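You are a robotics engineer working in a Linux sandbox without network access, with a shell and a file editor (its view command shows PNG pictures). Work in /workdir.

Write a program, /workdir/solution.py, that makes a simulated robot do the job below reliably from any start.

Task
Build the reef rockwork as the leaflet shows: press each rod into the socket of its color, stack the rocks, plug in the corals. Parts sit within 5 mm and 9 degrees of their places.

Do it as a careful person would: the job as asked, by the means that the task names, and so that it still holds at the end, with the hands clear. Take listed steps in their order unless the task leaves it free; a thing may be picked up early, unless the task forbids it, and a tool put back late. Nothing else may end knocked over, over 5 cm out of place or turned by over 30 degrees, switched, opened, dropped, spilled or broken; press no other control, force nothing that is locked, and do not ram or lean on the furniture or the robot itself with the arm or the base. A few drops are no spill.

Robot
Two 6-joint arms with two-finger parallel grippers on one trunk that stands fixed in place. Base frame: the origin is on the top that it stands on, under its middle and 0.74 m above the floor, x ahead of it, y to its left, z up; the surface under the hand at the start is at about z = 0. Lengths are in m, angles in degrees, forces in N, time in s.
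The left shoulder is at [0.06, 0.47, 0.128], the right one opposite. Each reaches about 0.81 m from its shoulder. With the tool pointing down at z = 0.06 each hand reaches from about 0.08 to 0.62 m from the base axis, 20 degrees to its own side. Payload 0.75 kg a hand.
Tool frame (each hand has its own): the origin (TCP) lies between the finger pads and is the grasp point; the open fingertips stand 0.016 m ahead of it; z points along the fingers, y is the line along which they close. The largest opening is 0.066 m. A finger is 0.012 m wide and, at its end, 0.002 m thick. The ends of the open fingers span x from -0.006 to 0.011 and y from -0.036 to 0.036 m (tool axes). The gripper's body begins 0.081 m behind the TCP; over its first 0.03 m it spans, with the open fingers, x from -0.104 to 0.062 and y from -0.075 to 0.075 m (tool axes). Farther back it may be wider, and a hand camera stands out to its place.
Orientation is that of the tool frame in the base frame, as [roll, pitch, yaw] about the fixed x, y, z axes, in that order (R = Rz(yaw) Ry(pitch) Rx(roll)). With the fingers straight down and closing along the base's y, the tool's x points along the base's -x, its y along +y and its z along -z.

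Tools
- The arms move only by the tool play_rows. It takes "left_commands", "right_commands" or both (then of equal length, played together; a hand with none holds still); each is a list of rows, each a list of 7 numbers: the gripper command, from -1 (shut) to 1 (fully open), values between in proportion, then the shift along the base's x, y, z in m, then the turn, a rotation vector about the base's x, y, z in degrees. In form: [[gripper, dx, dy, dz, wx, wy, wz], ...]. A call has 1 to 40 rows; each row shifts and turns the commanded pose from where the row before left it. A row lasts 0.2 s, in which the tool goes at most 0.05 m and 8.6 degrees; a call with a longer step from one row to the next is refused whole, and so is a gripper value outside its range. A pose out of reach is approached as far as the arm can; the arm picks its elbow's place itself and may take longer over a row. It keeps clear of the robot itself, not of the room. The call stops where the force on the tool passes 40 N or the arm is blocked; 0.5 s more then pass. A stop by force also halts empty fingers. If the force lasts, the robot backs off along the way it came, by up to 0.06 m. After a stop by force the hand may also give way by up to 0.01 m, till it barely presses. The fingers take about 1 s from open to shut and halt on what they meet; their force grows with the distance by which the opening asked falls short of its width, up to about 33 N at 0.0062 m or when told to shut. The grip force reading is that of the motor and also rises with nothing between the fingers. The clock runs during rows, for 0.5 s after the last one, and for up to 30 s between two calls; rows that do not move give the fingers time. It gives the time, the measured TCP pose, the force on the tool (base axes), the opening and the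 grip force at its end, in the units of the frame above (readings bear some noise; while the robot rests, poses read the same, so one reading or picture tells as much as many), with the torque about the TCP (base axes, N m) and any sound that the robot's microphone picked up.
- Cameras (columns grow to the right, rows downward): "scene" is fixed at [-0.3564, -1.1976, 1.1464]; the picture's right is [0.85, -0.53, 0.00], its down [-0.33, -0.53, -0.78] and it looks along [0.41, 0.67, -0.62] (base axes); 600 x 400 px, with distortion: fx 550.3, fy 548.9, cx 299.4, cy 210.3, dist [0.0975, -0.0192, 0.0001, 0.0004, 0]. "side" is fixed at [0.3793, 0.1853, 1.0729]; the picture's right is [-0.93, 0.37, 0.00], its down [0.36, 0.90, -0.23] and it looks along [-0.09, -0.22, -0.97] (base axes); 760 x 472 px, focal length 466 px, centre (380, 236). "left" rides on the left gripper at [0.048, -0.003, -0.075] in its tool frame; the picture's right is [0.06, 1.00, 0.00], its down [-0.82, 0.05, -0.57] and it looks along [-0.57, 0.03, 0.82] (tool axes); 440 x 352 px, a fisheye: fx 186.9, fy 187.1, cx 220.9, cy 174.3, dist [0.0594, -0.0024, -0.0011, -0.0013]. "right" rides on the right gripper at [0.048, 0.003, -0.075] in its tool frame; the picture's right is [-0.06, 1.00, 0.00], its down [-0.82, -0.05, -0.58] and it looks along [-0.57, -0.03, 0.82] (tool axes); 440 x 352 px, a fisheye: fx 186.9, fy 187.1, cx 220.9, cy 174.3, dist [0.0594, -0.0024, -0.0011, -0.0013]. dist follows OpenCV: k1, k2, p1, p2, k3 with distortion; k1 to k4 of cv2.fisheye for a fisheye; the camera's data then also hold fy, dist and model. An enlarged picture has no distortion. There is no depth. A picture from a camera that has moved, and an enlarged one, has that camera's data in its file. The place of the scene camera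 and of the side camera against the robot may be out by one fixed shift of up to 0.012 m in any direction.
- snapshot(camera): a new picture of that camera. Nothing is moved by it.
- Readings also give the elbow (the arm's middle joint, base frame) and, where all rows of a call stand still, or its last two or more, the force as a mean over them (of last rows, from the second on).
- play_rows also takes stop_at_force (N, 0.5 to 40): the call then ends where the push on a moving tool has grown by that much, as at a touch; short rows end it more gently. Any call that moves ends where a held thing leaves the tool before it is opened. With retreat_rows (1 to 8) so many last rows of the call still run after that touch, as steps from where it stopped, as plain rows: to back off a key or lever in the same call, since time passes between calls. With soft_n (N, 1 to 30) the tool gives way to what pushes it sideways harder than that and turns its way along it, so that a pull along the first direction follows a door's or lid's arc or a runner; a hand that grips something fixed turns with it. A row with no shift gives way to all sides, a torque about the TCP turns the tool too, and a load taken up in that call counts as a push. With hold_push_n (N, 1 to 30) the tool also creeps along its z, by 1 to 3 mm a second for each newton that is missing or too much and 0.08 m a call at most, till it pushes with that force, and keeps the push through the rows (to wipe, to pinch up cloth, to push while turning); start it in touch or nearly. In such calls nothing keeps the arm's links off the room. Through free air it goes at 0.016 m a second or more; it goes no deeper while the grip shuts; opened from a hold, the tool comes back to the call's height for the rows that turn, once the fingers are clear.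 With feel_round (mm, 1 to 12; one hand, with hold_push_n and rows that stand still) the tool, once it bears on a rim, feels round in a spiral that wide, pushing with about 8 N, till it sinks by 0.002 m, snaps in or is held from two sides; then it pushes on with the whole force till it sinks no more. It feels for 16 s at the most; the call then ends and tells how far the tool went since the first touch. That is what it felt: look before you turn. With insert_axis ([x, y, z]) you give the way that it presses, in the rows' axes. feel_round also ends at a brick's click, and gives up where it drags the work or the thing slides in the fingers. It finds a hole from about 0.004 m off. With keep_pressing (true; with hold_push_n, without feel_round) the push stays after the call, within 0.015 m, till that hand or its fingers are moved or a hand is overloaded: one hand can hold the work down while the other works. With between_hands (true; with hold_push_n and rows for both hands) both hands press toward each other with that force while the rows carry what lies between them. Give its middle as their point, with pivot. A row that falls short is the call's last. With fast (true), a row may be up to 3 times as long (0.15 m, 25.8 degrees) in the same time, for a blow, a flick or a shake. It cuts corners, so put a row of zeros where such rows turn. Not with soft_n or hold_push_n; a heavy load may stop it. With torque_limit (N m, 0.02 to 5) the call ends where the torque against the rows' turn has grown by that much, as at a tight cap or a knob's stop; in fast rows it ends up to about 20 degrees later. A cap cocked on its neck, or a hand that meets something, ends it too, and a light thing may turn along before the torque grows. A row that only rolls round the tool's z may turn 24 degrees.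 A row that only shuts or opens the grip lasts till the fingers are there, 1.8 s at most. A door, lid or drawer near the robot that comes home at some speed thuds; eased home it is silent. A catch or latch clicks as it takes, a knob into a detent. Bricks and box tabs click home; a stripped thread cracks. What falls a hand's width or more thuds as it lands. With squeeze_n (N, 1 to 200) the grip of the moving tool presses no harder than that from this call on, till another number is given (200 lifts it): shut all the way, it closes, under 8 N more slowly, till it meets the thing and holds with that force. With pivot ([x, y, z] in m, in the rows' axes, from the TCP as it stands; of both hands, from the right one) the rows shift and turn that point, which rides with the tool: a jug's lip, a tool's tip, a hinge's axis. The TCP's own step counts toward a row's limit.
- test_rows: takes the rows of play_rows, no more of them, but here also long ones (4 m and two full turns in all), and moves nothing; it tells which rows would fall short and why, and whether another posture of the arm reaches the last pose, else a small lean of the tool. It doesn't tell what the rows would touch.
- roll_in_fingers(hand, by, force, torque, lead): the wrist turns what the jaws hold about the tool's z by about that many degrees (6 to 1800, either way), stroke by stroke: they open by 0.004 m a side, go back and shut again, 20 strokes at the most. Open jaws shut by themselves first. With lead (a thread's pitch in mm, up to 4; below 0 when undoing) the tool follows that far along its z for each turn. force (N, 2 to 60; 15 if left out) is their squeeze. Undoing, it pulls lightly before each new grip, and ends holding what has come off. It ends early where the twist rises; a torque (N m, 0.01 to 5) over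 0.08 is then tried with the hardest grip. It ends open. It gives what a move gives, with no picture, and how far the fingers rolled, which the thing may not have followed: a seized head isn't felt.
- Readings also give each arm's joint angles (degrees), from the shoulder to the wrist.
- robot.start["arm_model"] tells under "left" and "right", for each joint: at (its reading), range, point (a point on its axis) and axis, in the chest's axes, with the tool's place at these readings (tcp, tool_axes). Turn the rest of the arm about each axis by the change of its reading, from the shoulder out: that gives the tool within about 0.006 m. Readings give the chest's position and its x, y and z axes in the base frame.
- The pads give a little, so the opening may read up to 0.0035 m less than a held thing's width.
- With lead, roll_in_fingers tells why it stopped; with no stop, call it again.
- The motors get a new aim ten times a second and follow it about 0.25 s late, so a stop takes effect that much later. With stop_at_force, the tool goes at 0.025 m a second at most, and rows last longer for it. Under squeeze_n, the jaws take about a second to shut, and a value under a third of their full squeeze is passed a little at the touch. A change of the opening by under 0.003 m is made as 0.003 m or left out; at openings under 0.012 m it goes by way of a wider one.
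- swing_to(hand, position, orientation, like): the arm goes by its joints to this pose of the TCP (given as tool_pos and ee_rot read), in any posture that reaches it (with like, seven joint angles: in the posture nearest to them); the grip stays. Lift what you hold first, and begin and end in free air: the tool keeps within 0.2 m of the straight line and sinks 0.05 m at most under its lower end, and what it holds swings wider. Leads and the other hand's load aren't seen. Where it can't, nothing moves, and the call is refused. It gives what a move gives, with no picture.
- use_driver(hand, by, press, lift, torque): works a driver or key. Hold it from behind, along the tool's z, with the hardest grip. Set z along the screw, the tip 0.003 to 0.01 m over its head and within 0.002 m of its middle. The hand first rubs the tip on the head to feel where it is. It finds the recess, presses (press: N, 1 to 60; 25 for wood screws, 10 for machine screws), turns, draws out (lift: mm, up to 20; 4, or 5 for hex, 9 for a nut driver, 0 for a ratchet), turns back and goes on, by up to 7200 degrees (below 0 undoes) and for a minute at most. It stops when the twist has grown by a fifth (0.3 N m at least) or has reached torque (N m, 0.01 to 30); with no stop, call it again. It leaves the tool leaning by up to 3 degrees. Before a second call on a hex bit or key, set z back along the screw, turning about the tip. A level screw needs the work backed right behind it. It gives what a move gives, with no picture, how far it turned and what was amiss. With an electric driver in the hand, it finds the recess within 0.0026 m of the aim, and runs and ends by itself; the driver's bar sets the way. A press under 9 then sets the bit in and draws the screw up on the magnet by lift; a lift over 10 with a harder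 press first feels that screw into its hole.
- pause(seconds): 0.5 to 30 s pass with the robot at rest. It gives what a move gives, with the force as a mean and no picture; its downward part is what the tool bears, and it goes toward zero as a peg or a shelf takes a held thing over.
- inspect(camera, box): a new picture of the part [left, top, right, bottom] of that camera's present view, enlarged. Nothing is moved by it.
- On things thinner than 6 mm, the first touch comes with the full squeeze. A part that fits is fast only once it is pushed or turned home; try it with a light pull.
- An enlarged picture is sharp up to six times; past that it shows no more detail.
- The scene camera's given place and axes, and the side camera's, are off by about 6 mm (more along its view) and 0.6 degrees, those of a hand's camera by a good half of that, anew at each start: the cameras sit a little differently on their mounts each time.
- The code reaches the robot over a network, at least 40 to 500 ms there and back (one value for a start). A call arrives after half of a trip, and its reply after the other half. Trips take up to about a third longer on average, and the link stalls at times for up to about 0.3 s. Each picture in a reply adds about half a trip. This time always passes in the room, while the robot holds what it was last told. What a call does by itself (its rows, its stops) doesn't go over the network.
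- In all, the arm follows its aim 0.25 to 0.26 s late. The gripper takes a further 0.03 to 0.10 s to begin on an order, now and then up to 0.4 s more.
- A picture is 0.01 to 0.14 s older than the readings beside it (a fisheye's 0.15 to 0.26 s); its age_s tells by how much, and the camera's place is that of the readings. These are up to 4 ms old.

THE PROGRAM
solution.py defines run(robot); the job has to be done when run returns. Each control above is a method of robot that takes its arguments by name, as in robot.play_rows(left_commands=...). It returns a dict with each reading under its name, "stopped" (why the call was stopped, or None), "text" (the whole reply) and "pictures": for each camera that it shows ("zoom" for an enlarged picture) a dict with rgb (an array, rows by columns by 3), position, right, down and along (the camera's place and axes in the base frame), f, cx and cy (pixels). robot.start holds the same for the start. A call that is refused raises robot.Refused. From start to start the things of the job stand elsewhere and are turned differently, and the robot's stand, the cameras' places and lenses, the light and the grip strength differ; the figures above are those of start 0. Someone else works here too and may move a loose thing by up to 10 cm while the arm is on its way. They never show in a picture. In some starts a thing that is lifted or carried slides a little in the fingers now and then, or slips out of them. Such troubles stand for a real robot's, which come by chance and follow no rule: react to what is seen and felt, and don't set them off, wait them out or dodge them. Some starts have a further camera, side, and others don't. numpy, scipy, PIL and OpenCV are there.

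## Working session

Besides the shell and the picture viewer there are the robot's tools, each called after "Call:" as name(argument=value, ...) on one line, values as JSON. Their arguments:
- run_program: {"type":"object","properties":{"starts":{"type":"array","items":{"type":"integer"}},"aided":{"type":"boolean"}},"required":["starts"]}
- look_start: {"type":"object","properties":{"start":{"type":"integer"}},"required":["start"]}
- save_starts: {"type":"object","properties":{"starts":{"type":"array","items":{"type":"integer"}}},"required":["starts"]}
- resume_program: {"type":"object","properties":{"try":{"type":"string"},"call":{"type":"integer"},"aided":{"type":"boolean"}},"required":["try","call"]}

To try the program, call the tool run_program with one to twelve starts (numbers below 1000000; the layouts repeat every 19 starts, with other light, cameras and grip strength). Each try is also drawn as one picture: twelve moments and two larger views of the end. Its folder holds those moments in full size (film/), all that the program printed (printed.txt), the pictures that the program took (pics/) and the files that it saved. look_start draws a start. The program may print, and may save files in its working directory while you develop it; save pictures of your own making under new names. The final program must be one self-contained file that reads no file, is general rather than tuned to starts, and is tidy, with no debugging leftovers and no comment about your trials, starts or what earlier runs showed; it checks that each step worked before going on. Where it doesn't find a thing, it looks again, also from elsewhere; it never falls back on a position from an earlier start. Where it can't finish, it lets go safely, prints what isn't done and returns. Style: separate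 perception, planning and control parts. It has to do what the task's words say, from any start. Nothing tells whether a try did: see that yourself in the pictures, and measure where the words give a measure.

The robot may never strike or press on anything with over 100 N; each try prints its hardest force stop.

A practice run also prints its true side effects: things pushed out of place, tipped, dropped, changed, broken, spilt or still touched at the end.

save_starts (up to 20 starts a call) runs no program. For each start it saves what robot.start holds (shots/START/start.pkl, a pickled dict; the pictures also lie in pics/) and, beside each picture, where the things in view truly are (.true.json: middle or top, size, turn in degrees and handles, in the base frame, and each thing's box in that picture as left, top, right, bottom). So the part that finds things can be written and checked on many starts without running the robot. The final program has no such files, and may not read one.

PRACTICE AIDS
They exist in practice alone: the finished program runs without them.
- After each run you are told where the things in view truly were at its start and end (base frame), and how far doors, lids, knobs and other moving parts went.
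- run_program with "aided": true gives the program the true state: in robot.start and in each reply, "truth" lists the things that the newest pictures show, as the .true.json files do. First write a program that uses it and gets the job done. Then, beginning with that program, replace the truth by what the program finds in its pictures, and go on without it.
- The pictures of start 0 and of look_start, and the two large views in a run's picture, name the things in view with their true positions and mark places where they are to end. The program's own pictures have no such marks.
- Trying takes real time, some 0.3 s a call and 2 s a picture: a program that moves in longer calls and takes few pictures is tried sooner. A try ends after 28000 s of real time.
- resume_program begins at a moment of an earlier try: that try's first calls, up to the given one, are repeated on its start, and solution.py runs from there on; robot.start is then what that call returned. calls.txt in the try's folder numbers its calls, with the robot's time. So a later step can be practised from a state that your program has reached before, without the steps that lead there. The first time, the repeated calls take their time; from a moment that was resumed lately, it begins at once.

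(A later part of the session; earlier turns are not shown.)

```bash
cd /workdir/dev/src; cat 00_head.py; cut -c1-220 10_kit.py; cat 20_geometry.py 22_block.py 25_camera.py
```

```text
"""Builds the reef rockwork: rods into their sockets, rocks onto the rods, corals into the rocks."""

import itertools
import time
from dataclasses import dataclass
from functools import cached_property

import cv2
import numpy as np
from scipy.interpolate import CubicSpline
from scipy.ndimage import gaussian_filter1d
from scipy.optimize import least_squares
from scipy.spatial.transform import Rotation
# =============================================================================
# The kit and the gripper (lengths in m)
# =============================================================================

FULL_GAP = 0.066
PLATE_SIZE = (0.31, 0.12, 0.018)
HOLDER_SIZE = (0.17, 0.06, 0.01)
COLLAR_X, COLLAR_TOP = (-0.055, 0.0, 0.055), 0.028
LEAFLET_SIZE = (0.42, 0.193, 0.265)
SOCKET_X = {"orange": -0.095, "yellow": 0.015, "green": 0.105}
SOCKETS = np.array([(x, 0.0, PLATE_SIZE[2]) for x in SOCKET_X.values()])
SOCKET_DEPTH = 0.012
RING_RADIUS = 0.0131
ROD_RADIUS = 0.005
HOLE_RADIUS = 0.0063
DISC_RADIUS, DISC_BOTTOM, DISC_TOP = 0.0131, 0.015, 0.0235

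# Colours as log(red / green), log(blue / green) and log brightness over that of the table.
TONES = {
    "table": (-0.196, -0.124, 0.0), "wood": (0.11, -0.21, 0.4), "plug": (0.04, -0.03, 0.3),
    "plate": (-0.02, 0.02, -0.2), "white": (0.0, -0.04, 0.6), "beige": (0.12, -0.29, 0.25),
    "purple": (0.27, 0.46, -0.1), "pink": (0.34, 0.13, 0.25), "grey": (-0.04, 0.05, -0.05),
    "orange": (0.68, -0.72, -0.05), "yellow": (0.12, -1.0, 0.0), "green": (-0.66, -0.75, -0.2),
    "teal": (-0.95, -0.03, -0.35)}

# Each rock's outline at six levels: 32 radii round it, in 1/200 of its half size (hexadecimal).
ROCK_LEVELS = (0.0, 0.14, 0.36, 0.62, 0.85, 1.0)
ROCK_OUTLINES = {
    "white rock":
        "97918d88827b77787d7f8083888f9695989995938e8f97979692959d9d9a9797"
        "a8a7a6a4a4a49c989997979ba1a7adb2b1ada6a6a7abb0acaba2abb4adaba5a5"
        "b9c5c5cfcbc5b2b3b2b1b9bbc6c6cbc8bebeb6b3b9bdbbb8b6b2b5c0c5c9bdb3"
        "cbcfcbc2bdb4b3c2c3bdc2c4cacdcbc9c1beb9bbc1cecfc0c4cdc7c3d1d2c9ca"
        "c9c4c0c4b8abacb5bfbdb2b4bcbcbebabcc0bfb6bdc4c5c1c3cac6b6b5b8c8c9"
        "b9b7b6b4a99aa3a5a1a4a4a6a8a6a3a7adacaba9a9adadadaeb2b6aca2a7afb4",
    "beige rock":
        "919090908584827f817c797f898d909391909394979a9a98928d8e8c888a8c90"
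        "aeb1bac1b2a29a9a9a9496a4a9b0b6b4b1aeaeb2b5b5b0afaea3a6b4b3aeacad"
        "b9c3c9cbc8b3a7b3afacb2b6bbc5c5c1bab6b5bbbfbfb9b8b8bbbdc5c7ccc6ba"
        "cccdcdc2bfb1b7c0c1c0bbc1c7cdc4c5c2c0c3cfced0cfc6cad1d0c9c9d2d0cf"
        "cecccdc1aea9acb2bcb9b1b6babcbec2c3c2c2bec4cac9c2c8cbcbbeb7b7c3ca"
        "b7b9b8aea29da19fa0a2a4a5a8a9a9a7b1afb0aeb2b1b1afaeb1b2aba5a4acaf",
    "purple rock":
        "9592949b9d9a97918d8d8d8a8b8b8b8a898e8b8485888b99a6a6a1a0a09f9c98"
        "b6b4b3b7bcbbbdb7b8c0b5aaa59fa9a8a8ababa19fa7a7bcc0bdbfc0c0c6c2b9"
        "c3b8b4bbc3cad9d3d0cac1b5b5b7b9c5c7bfc0c0c0c2b7bbc3bebac0cccfcac9"
        "b7b9c0bbbbbdbebfbfc3bbb7b5b9bec6cdcec2c3cecbc3bfc1c2c3c0b9b6b6b5"
        "b7bac2bebcb3b2b4bcb5aeaaaba9abb8b8b9b5b1b5c1c9c1c0c3c5bfb9b3a8b0"
        "989f9f9f9d9d9f9ba09fa2989a9c979d99949da0a1a7a9adadada8a8a8a29a94",
    "long arch rock":
        "b0b0b3b5af9d87726b7078818893a0abb3b2ab926e503f3c43546b7e8b98a4ad"
        "babac2c8cac1a683788a9eafb7b8bbbbbbb8bab1977a655e637b9aaeb7babdbf"
        "c8c8ccd8e8efca9d8ba7d6eeefdad2ccc8c7ccd8d7bda18d89a7d5ecf0d9d2cc"
        "c2c9c6d3e7e9cca386a6d6eff2dbc7bebec8c6d2eaeacea587a6d2f2f2dbc7c4"
        "bfbac3cde2d9b18d788eb7f0f3dccec3c1bcc7d0ddd3b48e7a8eb8f1f4dccdc4"
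        "bdbec4cdd5bc9069535f91cde7d5c9c1bdbec5cdd8c2916b586394d1e8d4c9c1",
    "pink rock":
        "84828484807e858b8889929b988f91949594959896918f918f9099a29a8c8485"
        "a39e9b999c9ea8b2aaadbbb9aca2a1aaaeafb7bab6b8acaeaeb0bdc2bbaca4a9"
        "b4b9afa6a7acbcc8cfcccdc8bab2b4b5bac9cecac8ccc8c6bcc6cfcec9c5c0bb"
        "c9c4b7aeb0b5c3caced1d1d0c3b1b2b0bdc8c6c1bec5c3c5b9bfc6c7c3c0c7cd"
        "c4bbb6b1b1b4b8bdbdc1bebdada8afb3b1b8bcb5b7b8b4b2afb2bdc1b9bbc8cc"
        "afadaba9aaaba59fa5aca1a89f9e9c9a9aa0a7a7a89fa1aaaaa9acadb0b1b0af",
    "grey rock":
        "8e878688898e97958f8a8783888c8a8b8b8c8881828886828792999c9d9c9993"
        "a7a6a9a8adbabdbebabbb4abafacadb1b3b2b6b1ada7a8a5abb4b7b3b4bab6ad"
        "b2b0aeb3bac5d0cdd1c9b8b0b0b1bac2ccc8c8beb9b5b6b6b8c3c6c0bdc5c0b6"
        "b6bbb0afbbc6ccc8c4b6aaabb4c5c3c0c4bfbec0c1c4c0bbbcbdbbbbb0aab1b2"
        "c2c6b8aeb5bfc2b3a79e9daeb2bfbbbcc7c0babec2c7c7c3c4c0b5bcc3bbb2bc"
        "b3b0a79da5a6a6a1999d939f9e9fa0acb0b4aeacb0b8b9b5b5b3afb0b2a79faf"}
# =============================================================================
# Geometry: poses are 4x4 matrices, angles are radians
# =============================================================================

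UP = np.array([0.0, 0.0, 1.0])
DOWN = np.diag([-1.0, 1.0, -1.0])
rad = np.radians


def turn(vector):
    return Rotation.from_rotvec(vector).as_matrix()


def turn_vector(matrix):
    return Rotation.from_matrix(matrix).as_rotvec()


def about(axis, angle):
    """Rotation(s) about the coordinate axis 0, 1 or 2."""
    return turn(np.multiply.outer(angle, np.eye(3)[axis]))


def pose(position=(0.0, 0.0, 0.0), rotation=np.eye(3)):
    shape = np.broadcast_shapes(np.shape(position)[:-1], np.shape(rotation)[:-2])
    result = np.zeros(shape + (4, 4))
    result[..., :3, :3] = rotation
    result[..., :3, 3] = position
    result[..., 3, 3] = 1.0
    return result


def flat_pose(x, y, yaw, z=0.0):
    return pose((x, y, z), about(2, yaw))


def inverse(frame):
    return np.linalg.inv(frame)


def apply(frame, points):
    """Points (n, 3) of a frame, or of a stack of frames, in the parent frame."""
    points = np.asarray(points, float)
    if points.ndim == 1:
        return frame[..., :3, :3] @ points + frame[..., :3, 3]
    return points @ np.swapaxes(frame[..., :3, :3], -1, -2) + frame[..., None, :3, 3]


def shifted(frame, shift):
    result = frame.copy()
    result[..., :3, 3] += shift
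    return result


def nudged(frame, step, pivot=None):
    """The frame shifted by step[:3] and turned by step[3:] about a point of the parent frame."""
    pivot = frame[:3, 3] if pivot is None else pivot
    rotation = turn(step[3:6])
    return pose(pivot + step[:3] + rotation @ (frame[:3, 3] - pivot), rotation @ frame[:3, :3])


def difference(start, end):
    """The step that nudged() needs to take one frame to the other."""
    return np.r_[end[:3, 3] - start[:3, 3], turn_vector(end[:3, :3] @ start[:3, :3].T)]


def norm(vectors):
    return np.linalg.norm(vectors, axis=-1)


def unit(vectors):
    return vectors / (norm(vectors)[..., None] + 1e-12)


def wrap(angle):
    return (angle + np.pi) % (2 * np.pi) - np.pi


def heading_of(vector):
    return np.arctan2(vector[..., 1], vector[..., 0])


def tilt_of(frame):
    return np.arccos(np.clip(frame[..., 2, 2], -1.0, 1.0))


def circle(radius, z=0.0, count=48):
    angles = np.arange(count) * 2 * np.pi / count
    return np.c_[radius * np.cos(angles), radius * np.sin(angles), np.full(count, z)]


def hand_rotation(heading, pitch=0.0, roll=0.0):
    """Fingers down, the camera looking along the heading; pitch tips the fingers that way too."""
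    return about(2, heading) @ about(1, -np.asarray(pitch)) @ about(0, roll) @ DOWN


class Kinematics:
    """Closed-form model of one arm.

    Its joint vector holds the waist's heading, the angles of the upper arm from the vertical
    and of the forearm from the upper arm, the forearm's roll, and the wrist's pitch and roll.
    """

    def __init__(self, model, chest):
        points = np.array(model["point"]) + chest
        self.shoulder = points[1]
        self.upper = norm(points[3] - points[1])
        self.fore = norm(points[5] - points[3])
        self.hand = norm(np.array(model["tcp"]) + chest - points[5])
        arm = points[3] - points[1]
        crank = np.arctan2(norm(arm[:2]), arm[2])
        crank *= np.sign(arm[:2] @ (points[5] - points[1])[:2])
        crank -= rad(model["at"][1])
        limits = rad(np.delete(np.array(model["range"], float), 2, axis=0))
        limits += np.array([0.0, crank, -crank, 0.0, 0.0, 0.0])[:, None]
        self.stops = limits.T
        self.low, self.high = limits[:, 0] + rad(4), limits[:, 1] - rad(4)
        # Keep away from the stretched elbow and from the wrist's singular posture.
        self.low[2], self.low[4] = rad(16), rad(14)
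        self.low[3], self.high[3] = rad(-115), rad(115)

    def links(self, q):
        """Elbow, wrist and tool pose."""
        q = np.asarray(q)
        waist = about(2, q[..., 0])
        forearm = waist @ about(1, q[..., 1] + q[..., 2])
        elbow = self.shoulder + self.upper * (waist @ about(1, q[..., 1]))[..., 2]
        wrist = elbow + self.fore * forearm[..., 2]
        tool = forearm @ about(2, q[..., 3]) @ about(1, q[..., 4]) @ about(2, q[..., 5])
        return elbow, wrist, pose(wrist + self.hand * tool[..., 2], tool)

    def forward(self, q):
        return self.links(q)[2]

    def solve(self, tool):
        """Joints for tool pose(s); a pose out of reach gives a stretched elbow."""
        reach = tool[..., :3, 3] - self.hand * tool[..., :3, 2] - self.shoulder
        waist = heading_of(reach)
        cosine = (norm(reach) ** 2 - self.upper ** 2 - self.fore ** 2) / (2 * self.upper * self.fore)
        elbow = np.arccos(np.clip(cosine, -1.0, 1.0))
        upper = np.arctan2(norm(reach[..., :2]), reach[..., 2]) - np.arctan2(
            self.fore * np.sin(elbow), self.upper + self.fore * np.cos(elbow))
        rest = np.swapaxes(about(2, waist) @ about(1, upper + elbow), -1, -2) @ tool[..., :3, :3]
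        return np.stack([waist, upper, elbow,
                         np.arctan2(rest[..., 1, 2], rest[..., 0, 2]),
                         np.arccos(np.clip(rest[..., 2, 2], -1.0, 1.0)),
                         np.arctan2(rest[..., 2, 1], -rest[..., 2, 0])], axis=-1)

    def slack(self, q):
        """How far the nearest joint is from its limit."""
        return np.minimum(q - self.low, self.high - q).min(axis=-1)

    def jacobian(self, q):
        here = self.forward(q)
        return np.array([difference(here, moved) for moved in self.forward(q + 1e-5 * np.eye(6))]).T / 1e-5
@dataclass
class Block:
    """A box of the given half sizes, grown by a radius."""
    frame: np.ndarray
    half: tuple
    radius: float = 0.0

    def local(self, points):
        return (points - self.frame[:3, 3]) @ self.frame[:3, :3]

    def distance(self, points):
        excess = np.abs(self.local(points)) - self.half
        return norm(np.maximum(excess, 0.0)) + np.minimum(excess.max(axis=-1), 0.0) - self.radius

    def hides(self, points, eye):
        """Whether the lines of sight to the points pass through the block, taken with sharp corners."""
        start, half = self.local(points), np.add(self.half, self.radius)
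        crossings = (np.array([-half, half])[:, None] - start) / (self.local(eye) - start + 1e-12)
        enter, leave = crossings.min(axis=0).max(axis=1), crossings.max(axis=0).min(axis=1)
        return (enter < leave) & (leave > 0) & (enter < 1)

    def corners(self):
        half = np.add(self.half, self.radius)
        return apply(self.frame, box_corners(-half, half))


def capsule(start, end, radius):
    start, end = np.asarray(start, float), np.asarray(end, float)
    rotation = Rotation.align_vectors([end - start], [UP])[0].as_matrix()
    return Block(pose((start + end) / 2, rotation), (0.0, 0.0, norm(end - start) / 2), radius)


def box_corners(low, high):
    return np.array(list(itertools.product(*zip(low, high))))


def lathe(*profile, count=32):
    """Points on a body of revolution, from pairs of radius and height."""
    return np.vstack([circle(radius, z, count) for radius, z in profile])
class Lens:
    """Maps between camera-frame directions and pixels (the first pixel's middle is 0.5, 0.5)."""

    def __init__(self, picture):
        self.focal = np.array([picture["f"], picture.get("fy", picture["f"])], float)
        self.centre = np.array([picture["cx"], picture["cy"]], float)
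        self.size = np.array(picture["rgb"].shape[1::-1])
        self.fisheye = picture.get("model") == "fisheye"
        self.angles = np.linspace(0.0, 1.75, 400)
        if self.fisheye:
            terms = self.angles[:, None] ** np.array([2, 4, 6, 8])
            self.radii = self.angles * (1 + terms @ np.array(picture["dist"][:4]))

    def project(self, points):
        if not self.fisheye:
            return points[..., :2] / np.maximum(points[..., 2:], 1e-3) * self.focal + self.centre
        radius = np.interp(np.arctan2(norm(points[..., :2]), points[..., 2]), self.angles, self.radii)
        return unit(points[..., :2]) * radius[..., None] * self.focal + self.centre

    def rays(self, pixels):
        flat = (np.asarray(pixels, float) - self.centre) / self.focal
        angle = np.interp(norm(flat), self.radii, self.angles) if self.fisheye else np.arctan(norm(flat))
        return np.concatenate([unit(flat) * np.sin(angle)[..., None], np.cos(angle)[..., None]], axis=-1)

    def shows(self, pixels, margin=0.0):
        return np.all((pixels > margin) & (pixels < self.size - margin), axis=-1)


def camera_of(picture):
    """The camera's pose as the robot reports it."""
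    left, _, right = np.linalg.svd(np.c_[picture["right"], picture["down"], picture["along"]])
    return pose(picture["position"], left @ right)


def tool_of(reply, side):
    """The tool's pose as the robot reports it."""
    return pose(reply[side + "_tool_pos"],
                Rotation.from_euler("xyz", reply[side + "_ee_rot"], degrees=True).as_matrix())


class ArmModel(Kinematics):
    """An arm's kinematics with its hand camera and the corrections found by calibration."""

    def __init__(self, start, side):
        super().__init__(start["arm_model"][side], np.array(start["chest position"]))
        self.side = side
        self.outward = np.sign(self.shoulder[1])
        self.lens = Lens(start["pictures"][side])
        self.given_mount = inverse(tool_of(start, side)) @ camera_of(start["pictures"][side])
        self.errors = np.zeros(12)  # six joint offsets, then the camera's shift and turn
        self.cast = np.zeros(3, np.float32)  # undoes the camera's colour cast

    @property
    def offsets(self):
        return self.errors[:6]

    def slack(self, q):
        return super().slack(q - self.offsets)

    def mount(self, errors=None):
        return nudged(self.given_mount, (self.errors if errors is None else errors)[6:])

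    def camera(self, motors, errors=None):
        """True camera pose(s) for the motors' readings."""
        errors = self.errors if errors is None else errors
        return self.forward(motors + errors[:6]) @ self.mount(errors)


def finger_spheres(gap):
    """Spheres (x, y, z, radius) in the tool frame that fill both wedge-shaped fingers."""
    spheres = []
    for z in (0.0135, 0.007, -0.001, -0.011, -0.023, -0.038, -0.056):
        back = (0.016 - z) / 0.085
        radius = np.clip(0.001 + 0.015 * back, 0.002, 0.011)
        for x in np.linspace(-0.003 - 0.033 * back + radius, 0.008 + 0.018 * back - radius, 3):
            spheres += [(x, side * (gap / 2 + 0.003 * back + radius), z, radius) for side in (-1, 1)]
    return np.array(spheres)


def gripper_corners(gap):
    """Corners of convex pieces, in the tool frame, that cover the fingers with a small margin."""
    pieces = []
    for side, span in itertools.product((-1, 1), ((0.018, -0.01), (-0.01, -0.035), (-0.035, -0.066))):
        corners = []
        for z in span:
            back = (0.016 - z) / 0.085
            corners += [(x, side * (gap / 2 + y), z) for x in (-0.008 - 0.032 * back, 0.0125 + 0.017 * back)
                        for y in (-0.002, 0.005 + 0.034 * back)]
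        pieces.append(np.array(corners))
    for side in (-1, 1):  # the sliders that carry them
        pieces.append(np.array(list(itertools.product(
            (-0.045, 0.018), (side * (gap / 2 + 0.012), side * (gap / 2 + 0.06)), (-0.045, -0.072)))))
    return pieces


def box_spheres(low, high, radius=0.009):
    """Spheres that cover the surface of a box."""
    low, high = np.add(low, radius / 2), np.subtract(high, radius / 2)
    axes = [np.linspace(a, b, int((b - a) / 0.028) + 2) for a, b in zip(low, high)]
    grid = np.array(list(itertools.product(*axes)))
    shell = grid[(np.isclose(grid, low) | np.isclose(grid, high)).any(axis=1)]
    return np.c_[shell, np.full(len(shell), radius)]


PALM_SPHERES = np.vstack([
    box_spheres((-0.034, -0.076, -0.112), (0.026, 0.076, -0.069)),    # the fingers' rail
    box_spheres((0.036, -0.010, -0.099), (0.062, 0.010, -0.077)),     # the fisheye camera
    box_spheres((-0.125, -0.028, -0.140), (-0.068, 0.028, -0.085)),   # the camera housing opposite
    [(0.0, 0.0, z, 0.042) for z in (-0.13, -0.16, -0.2)]])            # the wrist
```

```bash
cd /workdir/dev/src; cat 28_parts.py
```

```text
# =============================================================================
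# The things of the job. A thing's frame lies in the middle of its underside.
# =============================================================================

class Thing:
    """Something that stands on the table; its frame is None until it has been found."""
    placed = False

    def __init__(self, name, colour, size):
        self.name, self.colour, self.size = name, colour, np.array(size)
        self.frame = None
        self.cloud = box_corners(self.size * (-0.5, -0.5, 0.0), self.size * (0.5, 0.5, 1.0))

    @property
    def height(self):
        return self.size[2]

    @property
    def middle(self):
        return apply(self.frame, UP * self.height / 2)

    def patches(self):
        """The convex pieces by whose colours it is recognised."""
        return [(self.cloud, self.colour)]

    def contours(self, frame, eye):
        return [Contour(*hull_contour(apply(frame, self.cloud), eye, 0.004), coloured(self.colour), 0.0005)]

    def blocks(self):
        return [Block(self.frame @ pose(UP * self.height / 2), self.size / 2)]

    def postures(self, upright=False):
        """The frames in which it can lie at the origin of a level top."""
        return self.turned(np.eye(3), np.pi)

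    def turned(self, rotation, span=2 * np.pi):
        cloud = self.cloud @ rotation.T
        middle = np.r_[(rotation @ UP)[:2] * self.height / 2, cloud[:, 2].min()]
        step = min(rad(15), 0.012 / norm((cloud - middle)[:, :2]).max())
        return [flat_pose(0.0, 0.0, yaw) @ pose(-middle, rotation) for yaw in np.arange(0.0, span, step)]


class Plate(Thing):
    def patches(self):
        return super().patches() + [(socket + lathe((RING_RADIUS, -0.001), (RING_RADIUS, 0.001)), colour)
                                    for socket, colour in zip(SOCKETS, SOCKET_X)]

    def contours(self, frame, eye):
        return super().contours(frame, eye) + [
            ring_contour(frame, socket, colour, eye) for socket, colour in zip(SOCKETS, SOCKET_X)]

    def postures(self, upright=False):
        return self.turned(np.eye(3))


class Holder(Thing):
    """A wooden slab with three collars."""

    def blocks(self):
        return super().blocks() + [Block(self.frame @ pose((x, 0.0, COLLAR_TOP / 2)), (0.003, 0.003, COLLAR_TOP / 2 - 0.009), 0.009)
                                   for x in COLLAR_X]


class Leaflet(Thing):
    """A card folded like a tent, with its ridge along x."""

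    def __init__(self):
        super().__init__("leaflet", "white", LEAFLET_SIZE)
        self.footprint = self.cloud * (1.0, 1.0, 0.02)
        self.cloud[self.cloud[:, 2] > 0, 1] *= 0.02

    def patches(self):
        return [(self.footprint, self.colour)]

    def blocks(self):
        width, depth, height = self.size
        lean = np.arctan2(depth / 2, height)
        return [Block(self.frame @ pose((0.0, side * depth / 4, height / 2), about(0, side * lean)),
                      (width / 2, 0.002, np.hypot(depth / 2, height) / 2), 0.005) for side in (-1, 1)]


class Part(Thing):
    """A part of the rockwork; `seat` is its place in the plate's frame."""
    supports = ()  # the things that it goes into or onto
    depth = 0.0    # how far it slides into or onto them

    def __init__(self, name, colour, size, sockets, level):
        super().__init__(name, colour, size)
        self.sockets = sockets
        self.seat = pose((np.mean([SOCKET_X[socket] for socket in sockets]), 0.0, level))

    def equivalents(self, frame):
        """Frames in which the part looks and serves the same."""
        return frame[None]


class RoundPart(Part):
    """A part whose turn about its own axis does not matter."""

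    def equivalents(self, frame):
        if tilt_of(frame) < rad(15):
            return frame @ pose(rotation=about(2, rad(np.arange(0, 360, 15))))
        level = unit(np.cross(UP, frame[:3, 2]))
        frame = pose(frame[:3, 3], np.c_[np.cross(level, frame[:3, 2]), level, frame[:3, 2]])
        return frame @ pose(rotation=about(2, np.array([0.0, np.pi])))


class Rod(RoundPart):
    opening = 0.036

    def __init__(self, colour, length):
        super().__init__(colour + " rod", colour, (2 * ROD_RADIUS, 2 * ROD_RADIUS, length), [colour],
                         PLATE_SIZE[2] - SOCKET_DEPTH)
        self.cloud = lathe((ROD_RADIUS - 0.0015, 0.0), (ROD_RADIUS, 0.002),
                           (ROD_RADIUS, length - 0.002), (ROD_RADIUS - 0.0015, length))
        self.spheres = np.array([(0.0, 0.0, z, ROD_RADIUS) for z in np.linspace(ROD_RADIUS, length, 10)])

    def contours(self, frame, eye):
        return [Contour(*hull_contour(apply(frame, self.cloud), eye, 0.0015), coloured(self.colour), 0.00025)]

    def blocks(self):
        return [Block(self.frame @ pose(UP * self.height / 2), (0.0, 0.0, self.height / 2 - 0.003), ROD_RADIUS)]

    def postures(self, upright=False):
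        return [pose()] + ([] if upright else self.turned(about(1, np.pi / 2), np.pi))

    def equivalents(self, frame):
        frames = super().equivalents(frame)
        if tilt_of(frame) < rad(15):
            return frames
        return np.vstack([frames, frames @ pose(UP * self.height, about(0, np.pi))])


class Coral(RoundPart):
    """A stem, a disc and a crown, whose outline is given as pairs of radius and height."""
    opening = 0.046

    def __init__(self, name, colour, crown, socket, rock_top):
        super().__init__(name, colour, (2 * DISC_RADIUS, 2 * DISC_RADIUS, crown[-1][1]), [socket], rock_top - DISC_BOTTOM)
        self.stem = lathe((ROD_RADIUS - 0.0015, 0.0), (ROD_RADIUS, 0.003), (ROD_RADIUS, DISC_BOTTOM))
        self.disc = lathe((DISC_RADIUS - 0.001, DISC_BOTTOM), (DISC_RADIUS, DISC_BOTTOM + 0.001),
                          (DISC_RADIUS, DISC_TOP - 0.001), (DISC_RADIUS - 0.001, DISC_TOP))
        self.crown = lathe(*crown, count=16)
        self.cloud = np.vstack([self.stem, self.disc, self.crown])
        self.spheres = np.array([(0.0, 0.0, 0.005, 0.005), (0.0, 0.0, 0.022, 0.013), (0.0, 0.0, self.height - 0.012, 0.013)])

    def patches(self):
        return [(self.crown, self.colour), (self.disc, "plug")]

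    def contours(self, frame, eye):
        pieces = [apply(frame, piece) for piece in (self.stem, self.disc, self.crown)]
        looks = ((coloured("plug"), 0.00025, 0.001), (coloured("plug"), 0.00025, 0.001), (coloured(self.colour), 0.002, 0.004))
        contours = []
        for piece, (inside, spread, spacing) in zip(pieces, looks):
            points, normals = hull_contour(piece, eye, spacing)
            free = ~np.any([covered(points + 0.0007 * normals, other, eye) for other in pieces if other is not piece], axis=0)
            contours.append(Contour(points[free], normals[free], inside, spread))
        return contours

    def blocks(self):
        middle = (DISC_BOTTOM + self.height) / 2
        return [Block(self.frame @ pose(UP * DISC_BOTTOM / 2), (0.0, 0.0, DISC_BOTTOM / 2 - 0.004), ROD_RADIUS),
                Block(self.frame @ pose(UP * middle), (0.005, 0.005, middle - DISC_BOTTOM - 0.008), 0.008)]

    def postures(self, upright=False):
        return [pose()] + ([] if upright else self.turned(about(1, rad(95))) + self.turned(about(1, rad(55))))


class Rock(Part):
    opening = FULL_GAP

    def __init__(self, name, colour, size, sockets, level):
        super().__init__(name, colour, size, sockets, level)
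        self.holes = np.array([(SOCKET_X[socket] - self.seat[0, 3], 0.0, self.height) for socket in sockets])
        table = np.frombuffer(bytes.fromhex(ROCK_OUTLINES[name]), np.uint8).reshape(len(ROCK_LEVELS), -1) / 200
        rings = CubicSpline(np.linspace(0, 1, table.shape[1] + 1), np.c_[table, table[:, 0]], axis=1,
                            bc_type="periodic")(np.arange(256) / 256)
        levels = np.linspace(0.0, 1.0, 21)
        radii = np.array([np.interp(levels, ROCK_LEVELS, column) for column in rings.T]).T
        surface = (radii[..., None] * circle(0.5, count=256) + levels[:, None, None] * UP) * self.size
        self.surface, self.cloud = surface.reshape(-1, 3), surface[::4, ::8].reshape(-1, 3)
        radius = min(self.size[1:]) / 2
        self.spheres = np.array([(x, y, self.height / 2, radius)
                                 for x in np.linspace(-1, 1, 7) * (self.size[0] / 2 - radius)
                                 for y in np.array([-1, 1]) * (self.size[1] / 2 - radius)])

    def contours(self, frame, eye):
        surface = apply(frame, self.surface)
        contours = [Contour(*loop_contour(surface[outermost(surface, eye, 110)], eye), coloured(self.colour), 0.0004)]
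        facing = unit(eye - frame[:3, 3]) @ frame[:3, 2]
        for hole in self.holes if abs(facing) > 0.6 else ():
            contours.append(Contour(*rim_contour(frame, hole * (1, 1, facing > 0), HOLE_RADIUS, eye), dark, 0.0004, 0.004))
        return contours

    def blocks(self):
        return [Block(self.frame @ pose(UP * self.height / 2), self.size / 2 - 0.014, 0.014)]

    def postures(self, upright=False):
        return [frame for roll in ((0,) if upright else (0, 90, 180, 270)) for frame in self.turned(about(0, rad(roll)))]


def leaflet_parts():
    """The parts in the leaflet's order, each with the height at which it comes to sit."""
    top = dict.fromkeys(SOCKET_X, PLATE_SIZE[2])
    parts = [Rod("orange", 0.1), Rod("yellow", 0.068), Rod("green", 0.082)]
    for name, colour, size, sockets in (
            ("white rock", "white", (0.089, 0.058, 0.042), ["orange"]),
            ("beige rock", "beige", (0.076, 0.056, 0.042), ["yellow"]),
            ("purple rock", "purple", (0.075, 0.053, 0.05), ["green"]),
            ("long arch rock", "white", (0.168, 0.05, 0.03), ["orange", "yellow"]),
            ("pink rock", "pink", (0.067, 0.048, 0.032), ["orange"]),
            ("grey rock", "grey", (0.06, 0.049, 0.036), ["green"])):
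        parts.append(Rock(name, colour, size, sockets, top[sockets[0]]))
        top.update({socket: top[socket] + size[2] for socket in sockets})
    for name, colour, crown, socket in (
            ("teal staghorn coral", "teal", ((0.005, DISC_TOP), (0.011, 0.042), (0.004, 0.055)), "orange"),
            ("orange polyp coral", "orange", ((0.0105, DISC_TOP), (0.0125, 0.033), (0.008, 0.038)), "yellow"),
            ("green brain coral", "green",
             ((0.0128, DISC_TOP), (0.013, 0.028), (0.0112, 0.035), (0.007, 0.0408), (0.002, 0.043)), "green")):
        parts.append(Coral(name, colour, crown, socket, top[socket]))
    return parts


class Scene:
    """What is known about where everything is."""

    def __init__(self):
        self.plate = Plate("plate", "plate", PLATE_SIZE)
        self.holders = [Holder("holder", "wood", HOLDER_SIZE) for _ in range(2)]
        self.leaflet = Leaflet()
        self.parts = leaflet_parts()
        rods, rocks = {}, {}
        for part in self.parts:
            if isinstance(part, Rod):
                part.supports, part.depth, rods[part.colour] = [self.plate], SOCKET_DEPTH, part
            elif isinstance(part, Rock):
                part.supports = [rods[socket] for socket in part.sockets]
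                part.depth = max(rod.seat[2, 3] + rod.height for rod in part.supports) - part.seat[2, 3]
                rocks.update(dict.fromkeys(part.sockets, part))
            else:
                part.supports, part.depth = [rocks[part.sockets[0]]], DISC_BOTTOM

    @property
    def things(self):
        """Everything, the larger things before the smaller ones of like colours."""
        return [self.plate, self.leaflet, *self.holders, *sorted(self.parts, key=lambda part: -part.size.max())]

    def known(self, without=()):
        return [thing for thing in self.things if thing.frame is not None and thing not in without]

    def blocks(self, without=()):
        return [block for thing in self.known(without) for block in thing.blocks()]

    def ground(self, points):
        """The height of what a part would stand on at these points."""
        heights = np.zeros(points.shape[:-1])
        for thing in [self.plate, *self.holders]:
            if thing.frame is not None:
                inside = np.all(np.abs(apply(inverse(thing.frame), points)[..., :2]) < thing.size[:2] / 2, axis=-1)
                heights[inside] = thing.height
        return heights

    def entries(self, part):
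        """The mouths of the holes, or the tops of the rods, at which a part goes in or on."""
        if isinstance(part, Rock):
            return np.array([apply(rod.frame, UP * rod.height) for rod in part.supports])
        support, nominal = part.supports[0], part.seat[:3, 3] + UP * part.depth
        return apply(support.frame, [nominal - (support.seat[:3, 3] if support is not self.plate else 0.0)])

    def goal(self, part):
        """Where a part is to end, going by where its supports are."""
        entries = self.entries(part)
        yaw = heading_of(entries[1] - entries[0] if len(entries) > 1 else self.plate.frame[:3, 0])
        return flat_pose(*entries.mean(axis=0)[:2], yaw, entries[:, 2].max() - part.depth)

    def move_plate(self, frame):
        """Takes a new pose of the plate, which carries what has been built."""
        for part in self.parts:
            if part.placed:
                part.frame = frame @ inverse(self.plate.frame) @ part.frame
        self.plate.frame = frame
```

```bash
cd /workdir/dev/src; cat 30_view.py 35_contour.py 40_plate.py
```

```text
# =============================================================================
# Perception: pictures and colours
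# =============================================================================

def tones_of(rgb):
    logs = np.log(np.asarray(rgb, np.float32) + 3.0)
    return np.stack([logs[..., 0] - logs[..., 1], logs[..., 2] - logs[..., 1], logs.mean(axis=-1)], axis=-1)


def tone_distance(tones, colour):
    """Squared distance from a colour, in its own spreads; shade and gloss change its saturation."""
    hue, brightness = np.float32(TONES[colour][:2]), TONES[colour][2]
    strength = np.clip(tones[..., :2] @ hue / (hue @ hue), 0.6, 1.7)
    spread = 0.04 + 0.1 * norm(hue) * strength
    return ((((tones[..., :2] - strength[..., None] * hue) ** 2).sum(axis=-1)) / spread ** 2
            + ((tones[..., 2] - brightness) / 0.5) ** 2)


def likeness(tones, *colours):
    """From 0 to 1: how much more the tones look like one of the colours than like anything else."""
    own = sum(np.exp(-0.5 * tone_distance(tones, colour)) for colour in colours)
    rival = 0.0 if "table" in colours else np.exp(-0.5 * tone_distance(tones, "table"))
    return own / (own + rival + 0.01)


class View:
    """A hand camera's picture together with the arm's posture."""

    screens = ()  # blocks that were in the way when it was taken

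    def __init__(self, picture, model, gap):
        self.rgb, self.lens, self.model, self.gap = picture["rgb"], Lens(picture), model, gap
        self.motors = model.solve(camera_of(picture) @ inverse(model.given_mount))

    @property
    def camera(self):
        return self.model.camera(self.motors)

    @property
    def eye(self):
        return self.camera[:3, 3]

    @property
    def tool(self):
        return self.model.forward(self.motors + self.model.offsets)

    @cached_property
    def tones(self):
        return tones_of(cv2.GaussianBlur(self.rgb, (0, 0), 0.6)) + self.model.cast

    @cached_property
    def clear(self):
        """Mask of the pixels that show the room rather than the gripper or the lens's rim."""
        mask = 1 - self.silhouette([apply(self.tool, corners) for corners in gripper_corners(self.gap)])
        if self.lens.fisheye:
            rows, columns = np.indices(mask.shape)
            mask[(np.hypot(columns - self.lens.centre[0], rows - self.lens.centre[1]) > 208) | (rows > 315)] = 0
        return mask

    def silhouette(self, clouds):
        """Mask of the pixels that convex bodies cover."""
        mask = np.zeros(self.rgb.shape[:2], np.uint8)
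        shares = np.linspace(0.0, 1.0, 7)[:, None, None, None]
        for cloud in clouds:
            if len(cloud) <= 8:  # the lens bends long edges
                cloud = (cloud[:, None] * shares + cloud[None] * (1 - shares)).reshape(-1, 3)
            local = apply(inverse(self.camera), cloud)
            local = local[unit(local)[:, 2] > 0.05]
            if len(local):
                cv2.fillConvexPoly(mask, cv2.convexHull(np.clip(self.lens.project(local), -2e4, 2e4).astype(np.int32)), 1)
        return mask

    def project(self, points):
        return self.lens.project(apply(inverse(self.camera), points))

    def grain(self, point):
        """The size of a pixel at a point."""
        return norm(point - self.eye) / self.lens.focal[0]

    def rays(self, pixels):
        return self.lens.rays(pixels) @ self.camera[:3, :3].T

    def on_level(self, pixels, height):
        """Where the pixels' rays meet a horizontal plane."""
        rays = self.rays(pixels)
        return self.eye + rays * ((height - self.eye[2]) / np.minimum(rays[..., 2:], -1e-3))

    def sample(self, image, pixels):
        """Values of an image of this view at an (n, m, 2) array of pixels; zero outside it."""
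        pixels = np.clip(pixels - 0.5, -9, 9999).astype(np.float32)
        return cv2.remap(np.asarray(image, np.float32), pixels, None, cv2.INTER_LINEAR)

    def shows(self, pixels):
        return self.sample(self.clear, pixels) > 0.99


def colour_cast(views):
    """What brings the table's tone in one camera's pictures to its reference."""
    spots = np.stack(np.meshgrid(np.arange(0.1, 0.45, 0.01), np.arange(-0.55, 0.55, 0.01), [0.0]), -1)[:, :, 0]
    tones = []
    for view in views:
        pixels = view.project(spots)
        steep = norm(spots[..., :2] - view.eye[:2]) < 0.8 * view.eye[2]
        tones.append(tones_of(view.sample(view.rgb, pixels))[view.shows(pixels) & steep])
    tones = np.vstack(tones)
    greener = tones[:, :2].sum(axis=1) < np.percentile(tones[:, :2].sum(axis=1), 75)
    return np.float32(TONES["table"] - np.median(tones[greener], axis=0))
# =============================================================================
# Perception: fitting a thing's contours to pictures
# =============================================================================

@dataclass
class Contour:
    """Points in space at which a camera should see an edge, with the directions out of the thing."""
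    points: np.ndarray
    normals: np.ndarray
    inside: object        # maps tones along the normals to how much they look like the inside
    spread: float         # how exactly the model describes the edge
    reach: float = 1.0    # the farthest that the edge is sought


def coloured(*colours):
    return lambda tones: likeness(tones, *colours)


def dark(tones):
    brightness = np.exp(tones[..., 2])
    surround = np.percentile(brightness[:, -8:], 60)
    return np.clip(1.25 - 1.25 * brightness / surround, 0.0, 1.0)


def flattened(cloud, eye):
    """The points as seen from the eye, and their mean distance."""
    ahead = unit(unit(cloud - eye).mean(axis=0))
    across = unit(np.cross(ahead, np.eye(3)[np.argmin(np.abs(ahead))]))
    local = (cloud - eye) @ np.c_[across, np.cross(ahead, across), ahead]
    return local[:, :2] / np.maximum(local[:, 2:], 1e-3), local[:, 2].mean()


def hull_contour(cloud, eye, spacing=0.002):
    """Points and normals along the outline of a convex body, given as a cloud of points."""
    flat, distance = flattened(cloud, eye)
    order = cv2.convexHull(flat.astype(np.float32) * 1000, returnPoints=False)[:, 0]
    order = np.r_[order, order[0]]
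    run = np.r_[0.0, np.cumsum(norm(np.diff(flat[order], axis=0)))] * distance
    stations = np.linspace(0.0, run[-1], int(run[-1] / spacing) + 4, endpoint=False)
    return loop_contour(np.column_stack([np.interp(stations, run, cloud[order, k]) for k in range(3)]), eye)


def covered(points, cloud, eye):
    """Which points appear within the outline of a convex body."""
    flat = flattened(np.vstack([points, cloud]), eye)[0].astype(np.float32) * 1000
    hull = cv2.convexHull(flat[len(points):])
    return np.array([cv2.pointPolygonTest(hull, point.tolist(), False) > 0 for point in flat[:len(points)]])


def outermost(cloud, eye, count):
    """Numbers of the points of a densely sampled, star-shaped body that lie on its outline."""
    flat = flattened(cloud, eye)[0]
    flat -= flat.mean(axis=0)
    flat = flat @ np.linalg.cholesky(np.linalg.inv(flat.T @ flat))
    sectors = np.floor((heading_of(flat) / (2 * np.pi) % 1.0) * count)
    order = np.lexsort((norm(flat), sectors))
    return order[np.r_[np.diff(sectors[order]) > 0, True]]


def loop_contour(points, eye):
    """The points of a closed outline with their normals."""
    rays = unit(points - eye)
    normals = unit(np.cross(gaussian_filter1d(rays, 1.2, axis=0, order=1, mode="wrap"), rays))
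    return points, normals * np.sign(((points - points.mean(axis=0)) * normals).sum())


def rim_contour(frame, centre, radius, eye, count=28):
    """Points and normals along a circle that lies level in the frame."""
    spokes = circle(1.0, count=count) @ frame[:3, :3].T
    points = apply(frame, centre) + radius * spokes
    normals = unit(np.cross(np.cross(frame[:3, 2], spokes), points - eye))
    return points, normals * np.sign((normals * spokes).sum())


def find_edges(view, contour, reach):
    """How far along its normal each point's edge lies, how clear it is, and which points are in view."""
    steps = np.linspace(-1.5, 1.5, 49) * reach
    pixels = view.project(contour.points[:, None] + contour.normals[:, None] * steps[:, None])
    shown = view.shows(pixels)
    inside = np.where(shown, contour.inside(view.sample(view.tones, pixels)), 0.0)
    total = np.cumsum(np.c_[np.zeros(len(inside)), inside], axis=1)
    places = np.arange(8, 41)
    drop = (total[:, places] - total[:, places - 8] - total[:, places + 9] + total[:, places + 1]) / 8
    drop *= shown[:, places - 3] & shown[:, places + 3]
    rough = np.argmax(drop * (1 - 0.3 * (steps[places] / reach) ** 2), axis=1)
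    rows = np.arange(len(rough))
    change = norm(gaussian_filter1d(view.sample(view.rgb, pixels), 2.0, axis=1, order=1))
    near = np.exp(-0.5 * ((np.arange(49) - places[rough][:, None]) / 6.0) ** 2)
    peak = np.clip(np.argmax(change * near * shown, axis=1), 3, 45)
    for _ in range(3):
        peak = np.clip(peak + np.argmax(change[rows[:, None], peak[:, None] + (-1, 0, 1)], axis=1) - 1, 1, 47)
    before, top, after = (change[rows, peak + k] for k in (-1, 0, 1))
    part = np.clip(0.5 * (before - after) / np.minimum(before - 2 * top + after, -1e-6), -1.0, 1.0)
    return steps[peak] + part * (steps[1] - steps[0]), np.clip(drop[rows, rough], 0, 1), shown[:, 20:29].all(axis=1)


@dataclass
class Fit:
    frame: np.ndarray
    agreement: float  # share of the visible contour that lies on an edge
    seen: float       # share of the contour that is in view
    misfit: float     # mean distance of the contour from the edges


def fit_pose(contours, views, guess, spreads, reaches=(0.008, 0.004, 0.002, 0.0015), axes=np.eye(3), pivot=None, blocks=()):
    """Moves a thing from the guessed pose till its contours lie on the pictures' edges.

    contours(frame, eye) lists them. The spreads say how far the pose may differ from the guess,
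    along and about the axes through the pivot. The blocks may hide some of the thing.
    """
    pivot = guess[:3, 3] if pivot is None else pivot
    basis = np.kron(np.eye(2), axes) * spreads
    state = np.zeros(6)
    for reach in np.repeat(reaches, 2):
        step = basis @ state
        frame, rows = nudged(guess, step, pivot), []
        for view in views:
            sought = max(reach, 2.2 * view.grain(frame[:3, 3]))
            for contour in contours(frame, view.eye):
                if len(contour.points) == 0:
                    continue
                offsets, clarity, shown = find_edges(view, contour, min(sought, contour.reach))
                for block in (*blocks, *view.screens):
                    shown &= ~block.hides(contour.points + 0.001 * contour.normals, view.eye)
                slopes = np.c_[contour.normals, np.cross(contour.points - pivot - step[:3], contour.normals)]
                spread = np.full(len(offsets), max(contour.spread, sought / 5))
                rows.append(np.c_[slopes @ basis, offsets, spread, clarity * shown, shown])
        rows = np.vstack(rows)
        slopes, (offsets, spread, clarity, shown) = rows[:, :6], rows[:, 6:].T
        trust, change = np.clip(2.5 * clarity - 0.3, 0.0, 1.0), np.zeros(6)
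        for width in (6.0, 3.0, 2.0, 2.0):
            # Neighbouring points err alike, so each counts for less than a measurement of its own.
            weights = 0.3 * trust / spread ** 2 / (1 + ((offsets - slopes @ change) / (width * spread)) ** 2) ** 2
            change = np.linalg.solve(np.eye(6) + slopes.T * weights @ slopes, slopes.T * weights @ offsets - state)
        state = state + change
    misses = np.where(trust > 0.3, np.abs(offsets - slopes @ change), np.inf)
    count = max(shown.sum(), 1.0)
    return Fit(nudged(guess, basis @ state, pivot), (shown * (misses < 2.5 * spread)).sum() / count,
               shown.mean(), (shown * np.minimum(misses, 0.0015)).sum() / count)
# =============================================================================
# Perception: the plate's rings, and the arms' calibration against them
# =============================================================================

def ring_spots(view, colour):
    """Points at the plate's height where the picture shows a ring-sized spot of this colour."""
    mask = ((likeness(view.tones, colour) > 0.5) & (view.clear > 0)).astype(np.uint8)
    spots = []
    for outline in cv2.findContours(mask, cv2.RETR_EXTERNAL, cv2.CHAIN_APPROX_NONE)[0]:
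        if len(outline) >= 8:
            points = view.on_level(outline[:, 0] + 0.5, PLATE_SIZE[2])
            radii = norm(points - points.mean(axis=0))
            if 0.6 < radii.mean() / RING_RADIUS < 1.5 and radii.std() < 0.25 * radii.mean():
                spots.append(points.mean(axis=0))
    return spots


def find_rings(view):
    """The three rings' places, if the picture shows them in a row at the right distances."""
    best, found = 0.02, None
    for spots in itertools.product(*(ring_spots(view, colour) for colour in SOCKET_X)):
        misfit = norm(apply(plate_through(np.array(spots)), SOCKETS) - spots).max()
        if misfit < best:
            best, found = misfit, np.array(spots)
    return found


def plate_through(rings):
    yaw = heading_of(rings[-1] - rings[0])
    return flat_pose(*(rings.mean(axis=0) - about(2, yaw) @ SOCKETS.mean(axis=0))[:2], yaw)


def ring_contour(frame, centre, colour, eye):
    return Contour(*rim_contour(frame, centre, RING_RADIUS, eye), coloured(colour), 0.0002, 0.004)


def ring_contours(colour):
    return lambda frame, eye: [ring_contour(frame, np.zeros(3), colour, eye)]


def ring_sightings(view):
    """For each ring that is seen well: the view, the socket's number and its direction from the camera."""
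    rings, sightings = find_rings(view), []
    for index, colour in enumerate(SOCKET_X if rings is not None else ()):
        fit = fit_pose(ring_contours(colour), [view], pose(rings[index]), (0.01, 0.01, 0.01, 0, 0, 0), (0.004, 0.002))
        if fit.agreement > 0.7 and fit.seen > 0.7:
            sightings.append((view, index, unit(apply(inverse(view.camera), fit.frame[:3, 3]))))
    return sightings


ERROR_SPREADS = np.r_[rad([1.0, 1.0, 1.0, 3.0, 3.0, 4.0]), 0.003, 0.003, 0.004, rad([0.35] * 3)]


def calibrate(models, sightings, plate):
    """Finds both arms' errors and the plate's pose; returns that and each sighting's miss."""
    groups = []
    for model in models:
        own = [sighting for sighting in sightings if sighting[0].model is model]
        groups.append((np.array([view.motors for view, _, _ in own]),
                       np.array([index for _, index, _ in own]), np.array([ray for _, _, ray in own])))

    def misses(state):
        sockets, result = apply(flat_pose(*state[24:]), SOCKETS), []
        for model, errors, (motors, indices, rays) in zip(models, state[:24].reshape(2, 12), groups):
            cameras = model.camera(motors, errors)
            local = np.einsum("nji,nj->ni", cameras[:, :3, :3], sockets[indices] - cameras[:, :3, 3])
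            result.append(np.cross(local, rays)[:, :2])
        return np.vstack(result)

    state = np.r_[models[0].errors, models[1].errors, plate[:2, 3], heading_of(plate[:3, 0])]
    state = least_squares(lambda x: np.r_[misses(x).ravel() / 0.0004, x[:24] / np.tile(ERROR_SPREADS, 2)],
                          state, loss="soft_l1", x_scale="jac").x
    models[0].errors, models[1].errors = state[:24].reshape(2, 12)
    return flat_pose(*state[24:]), norm(misses(state))
```

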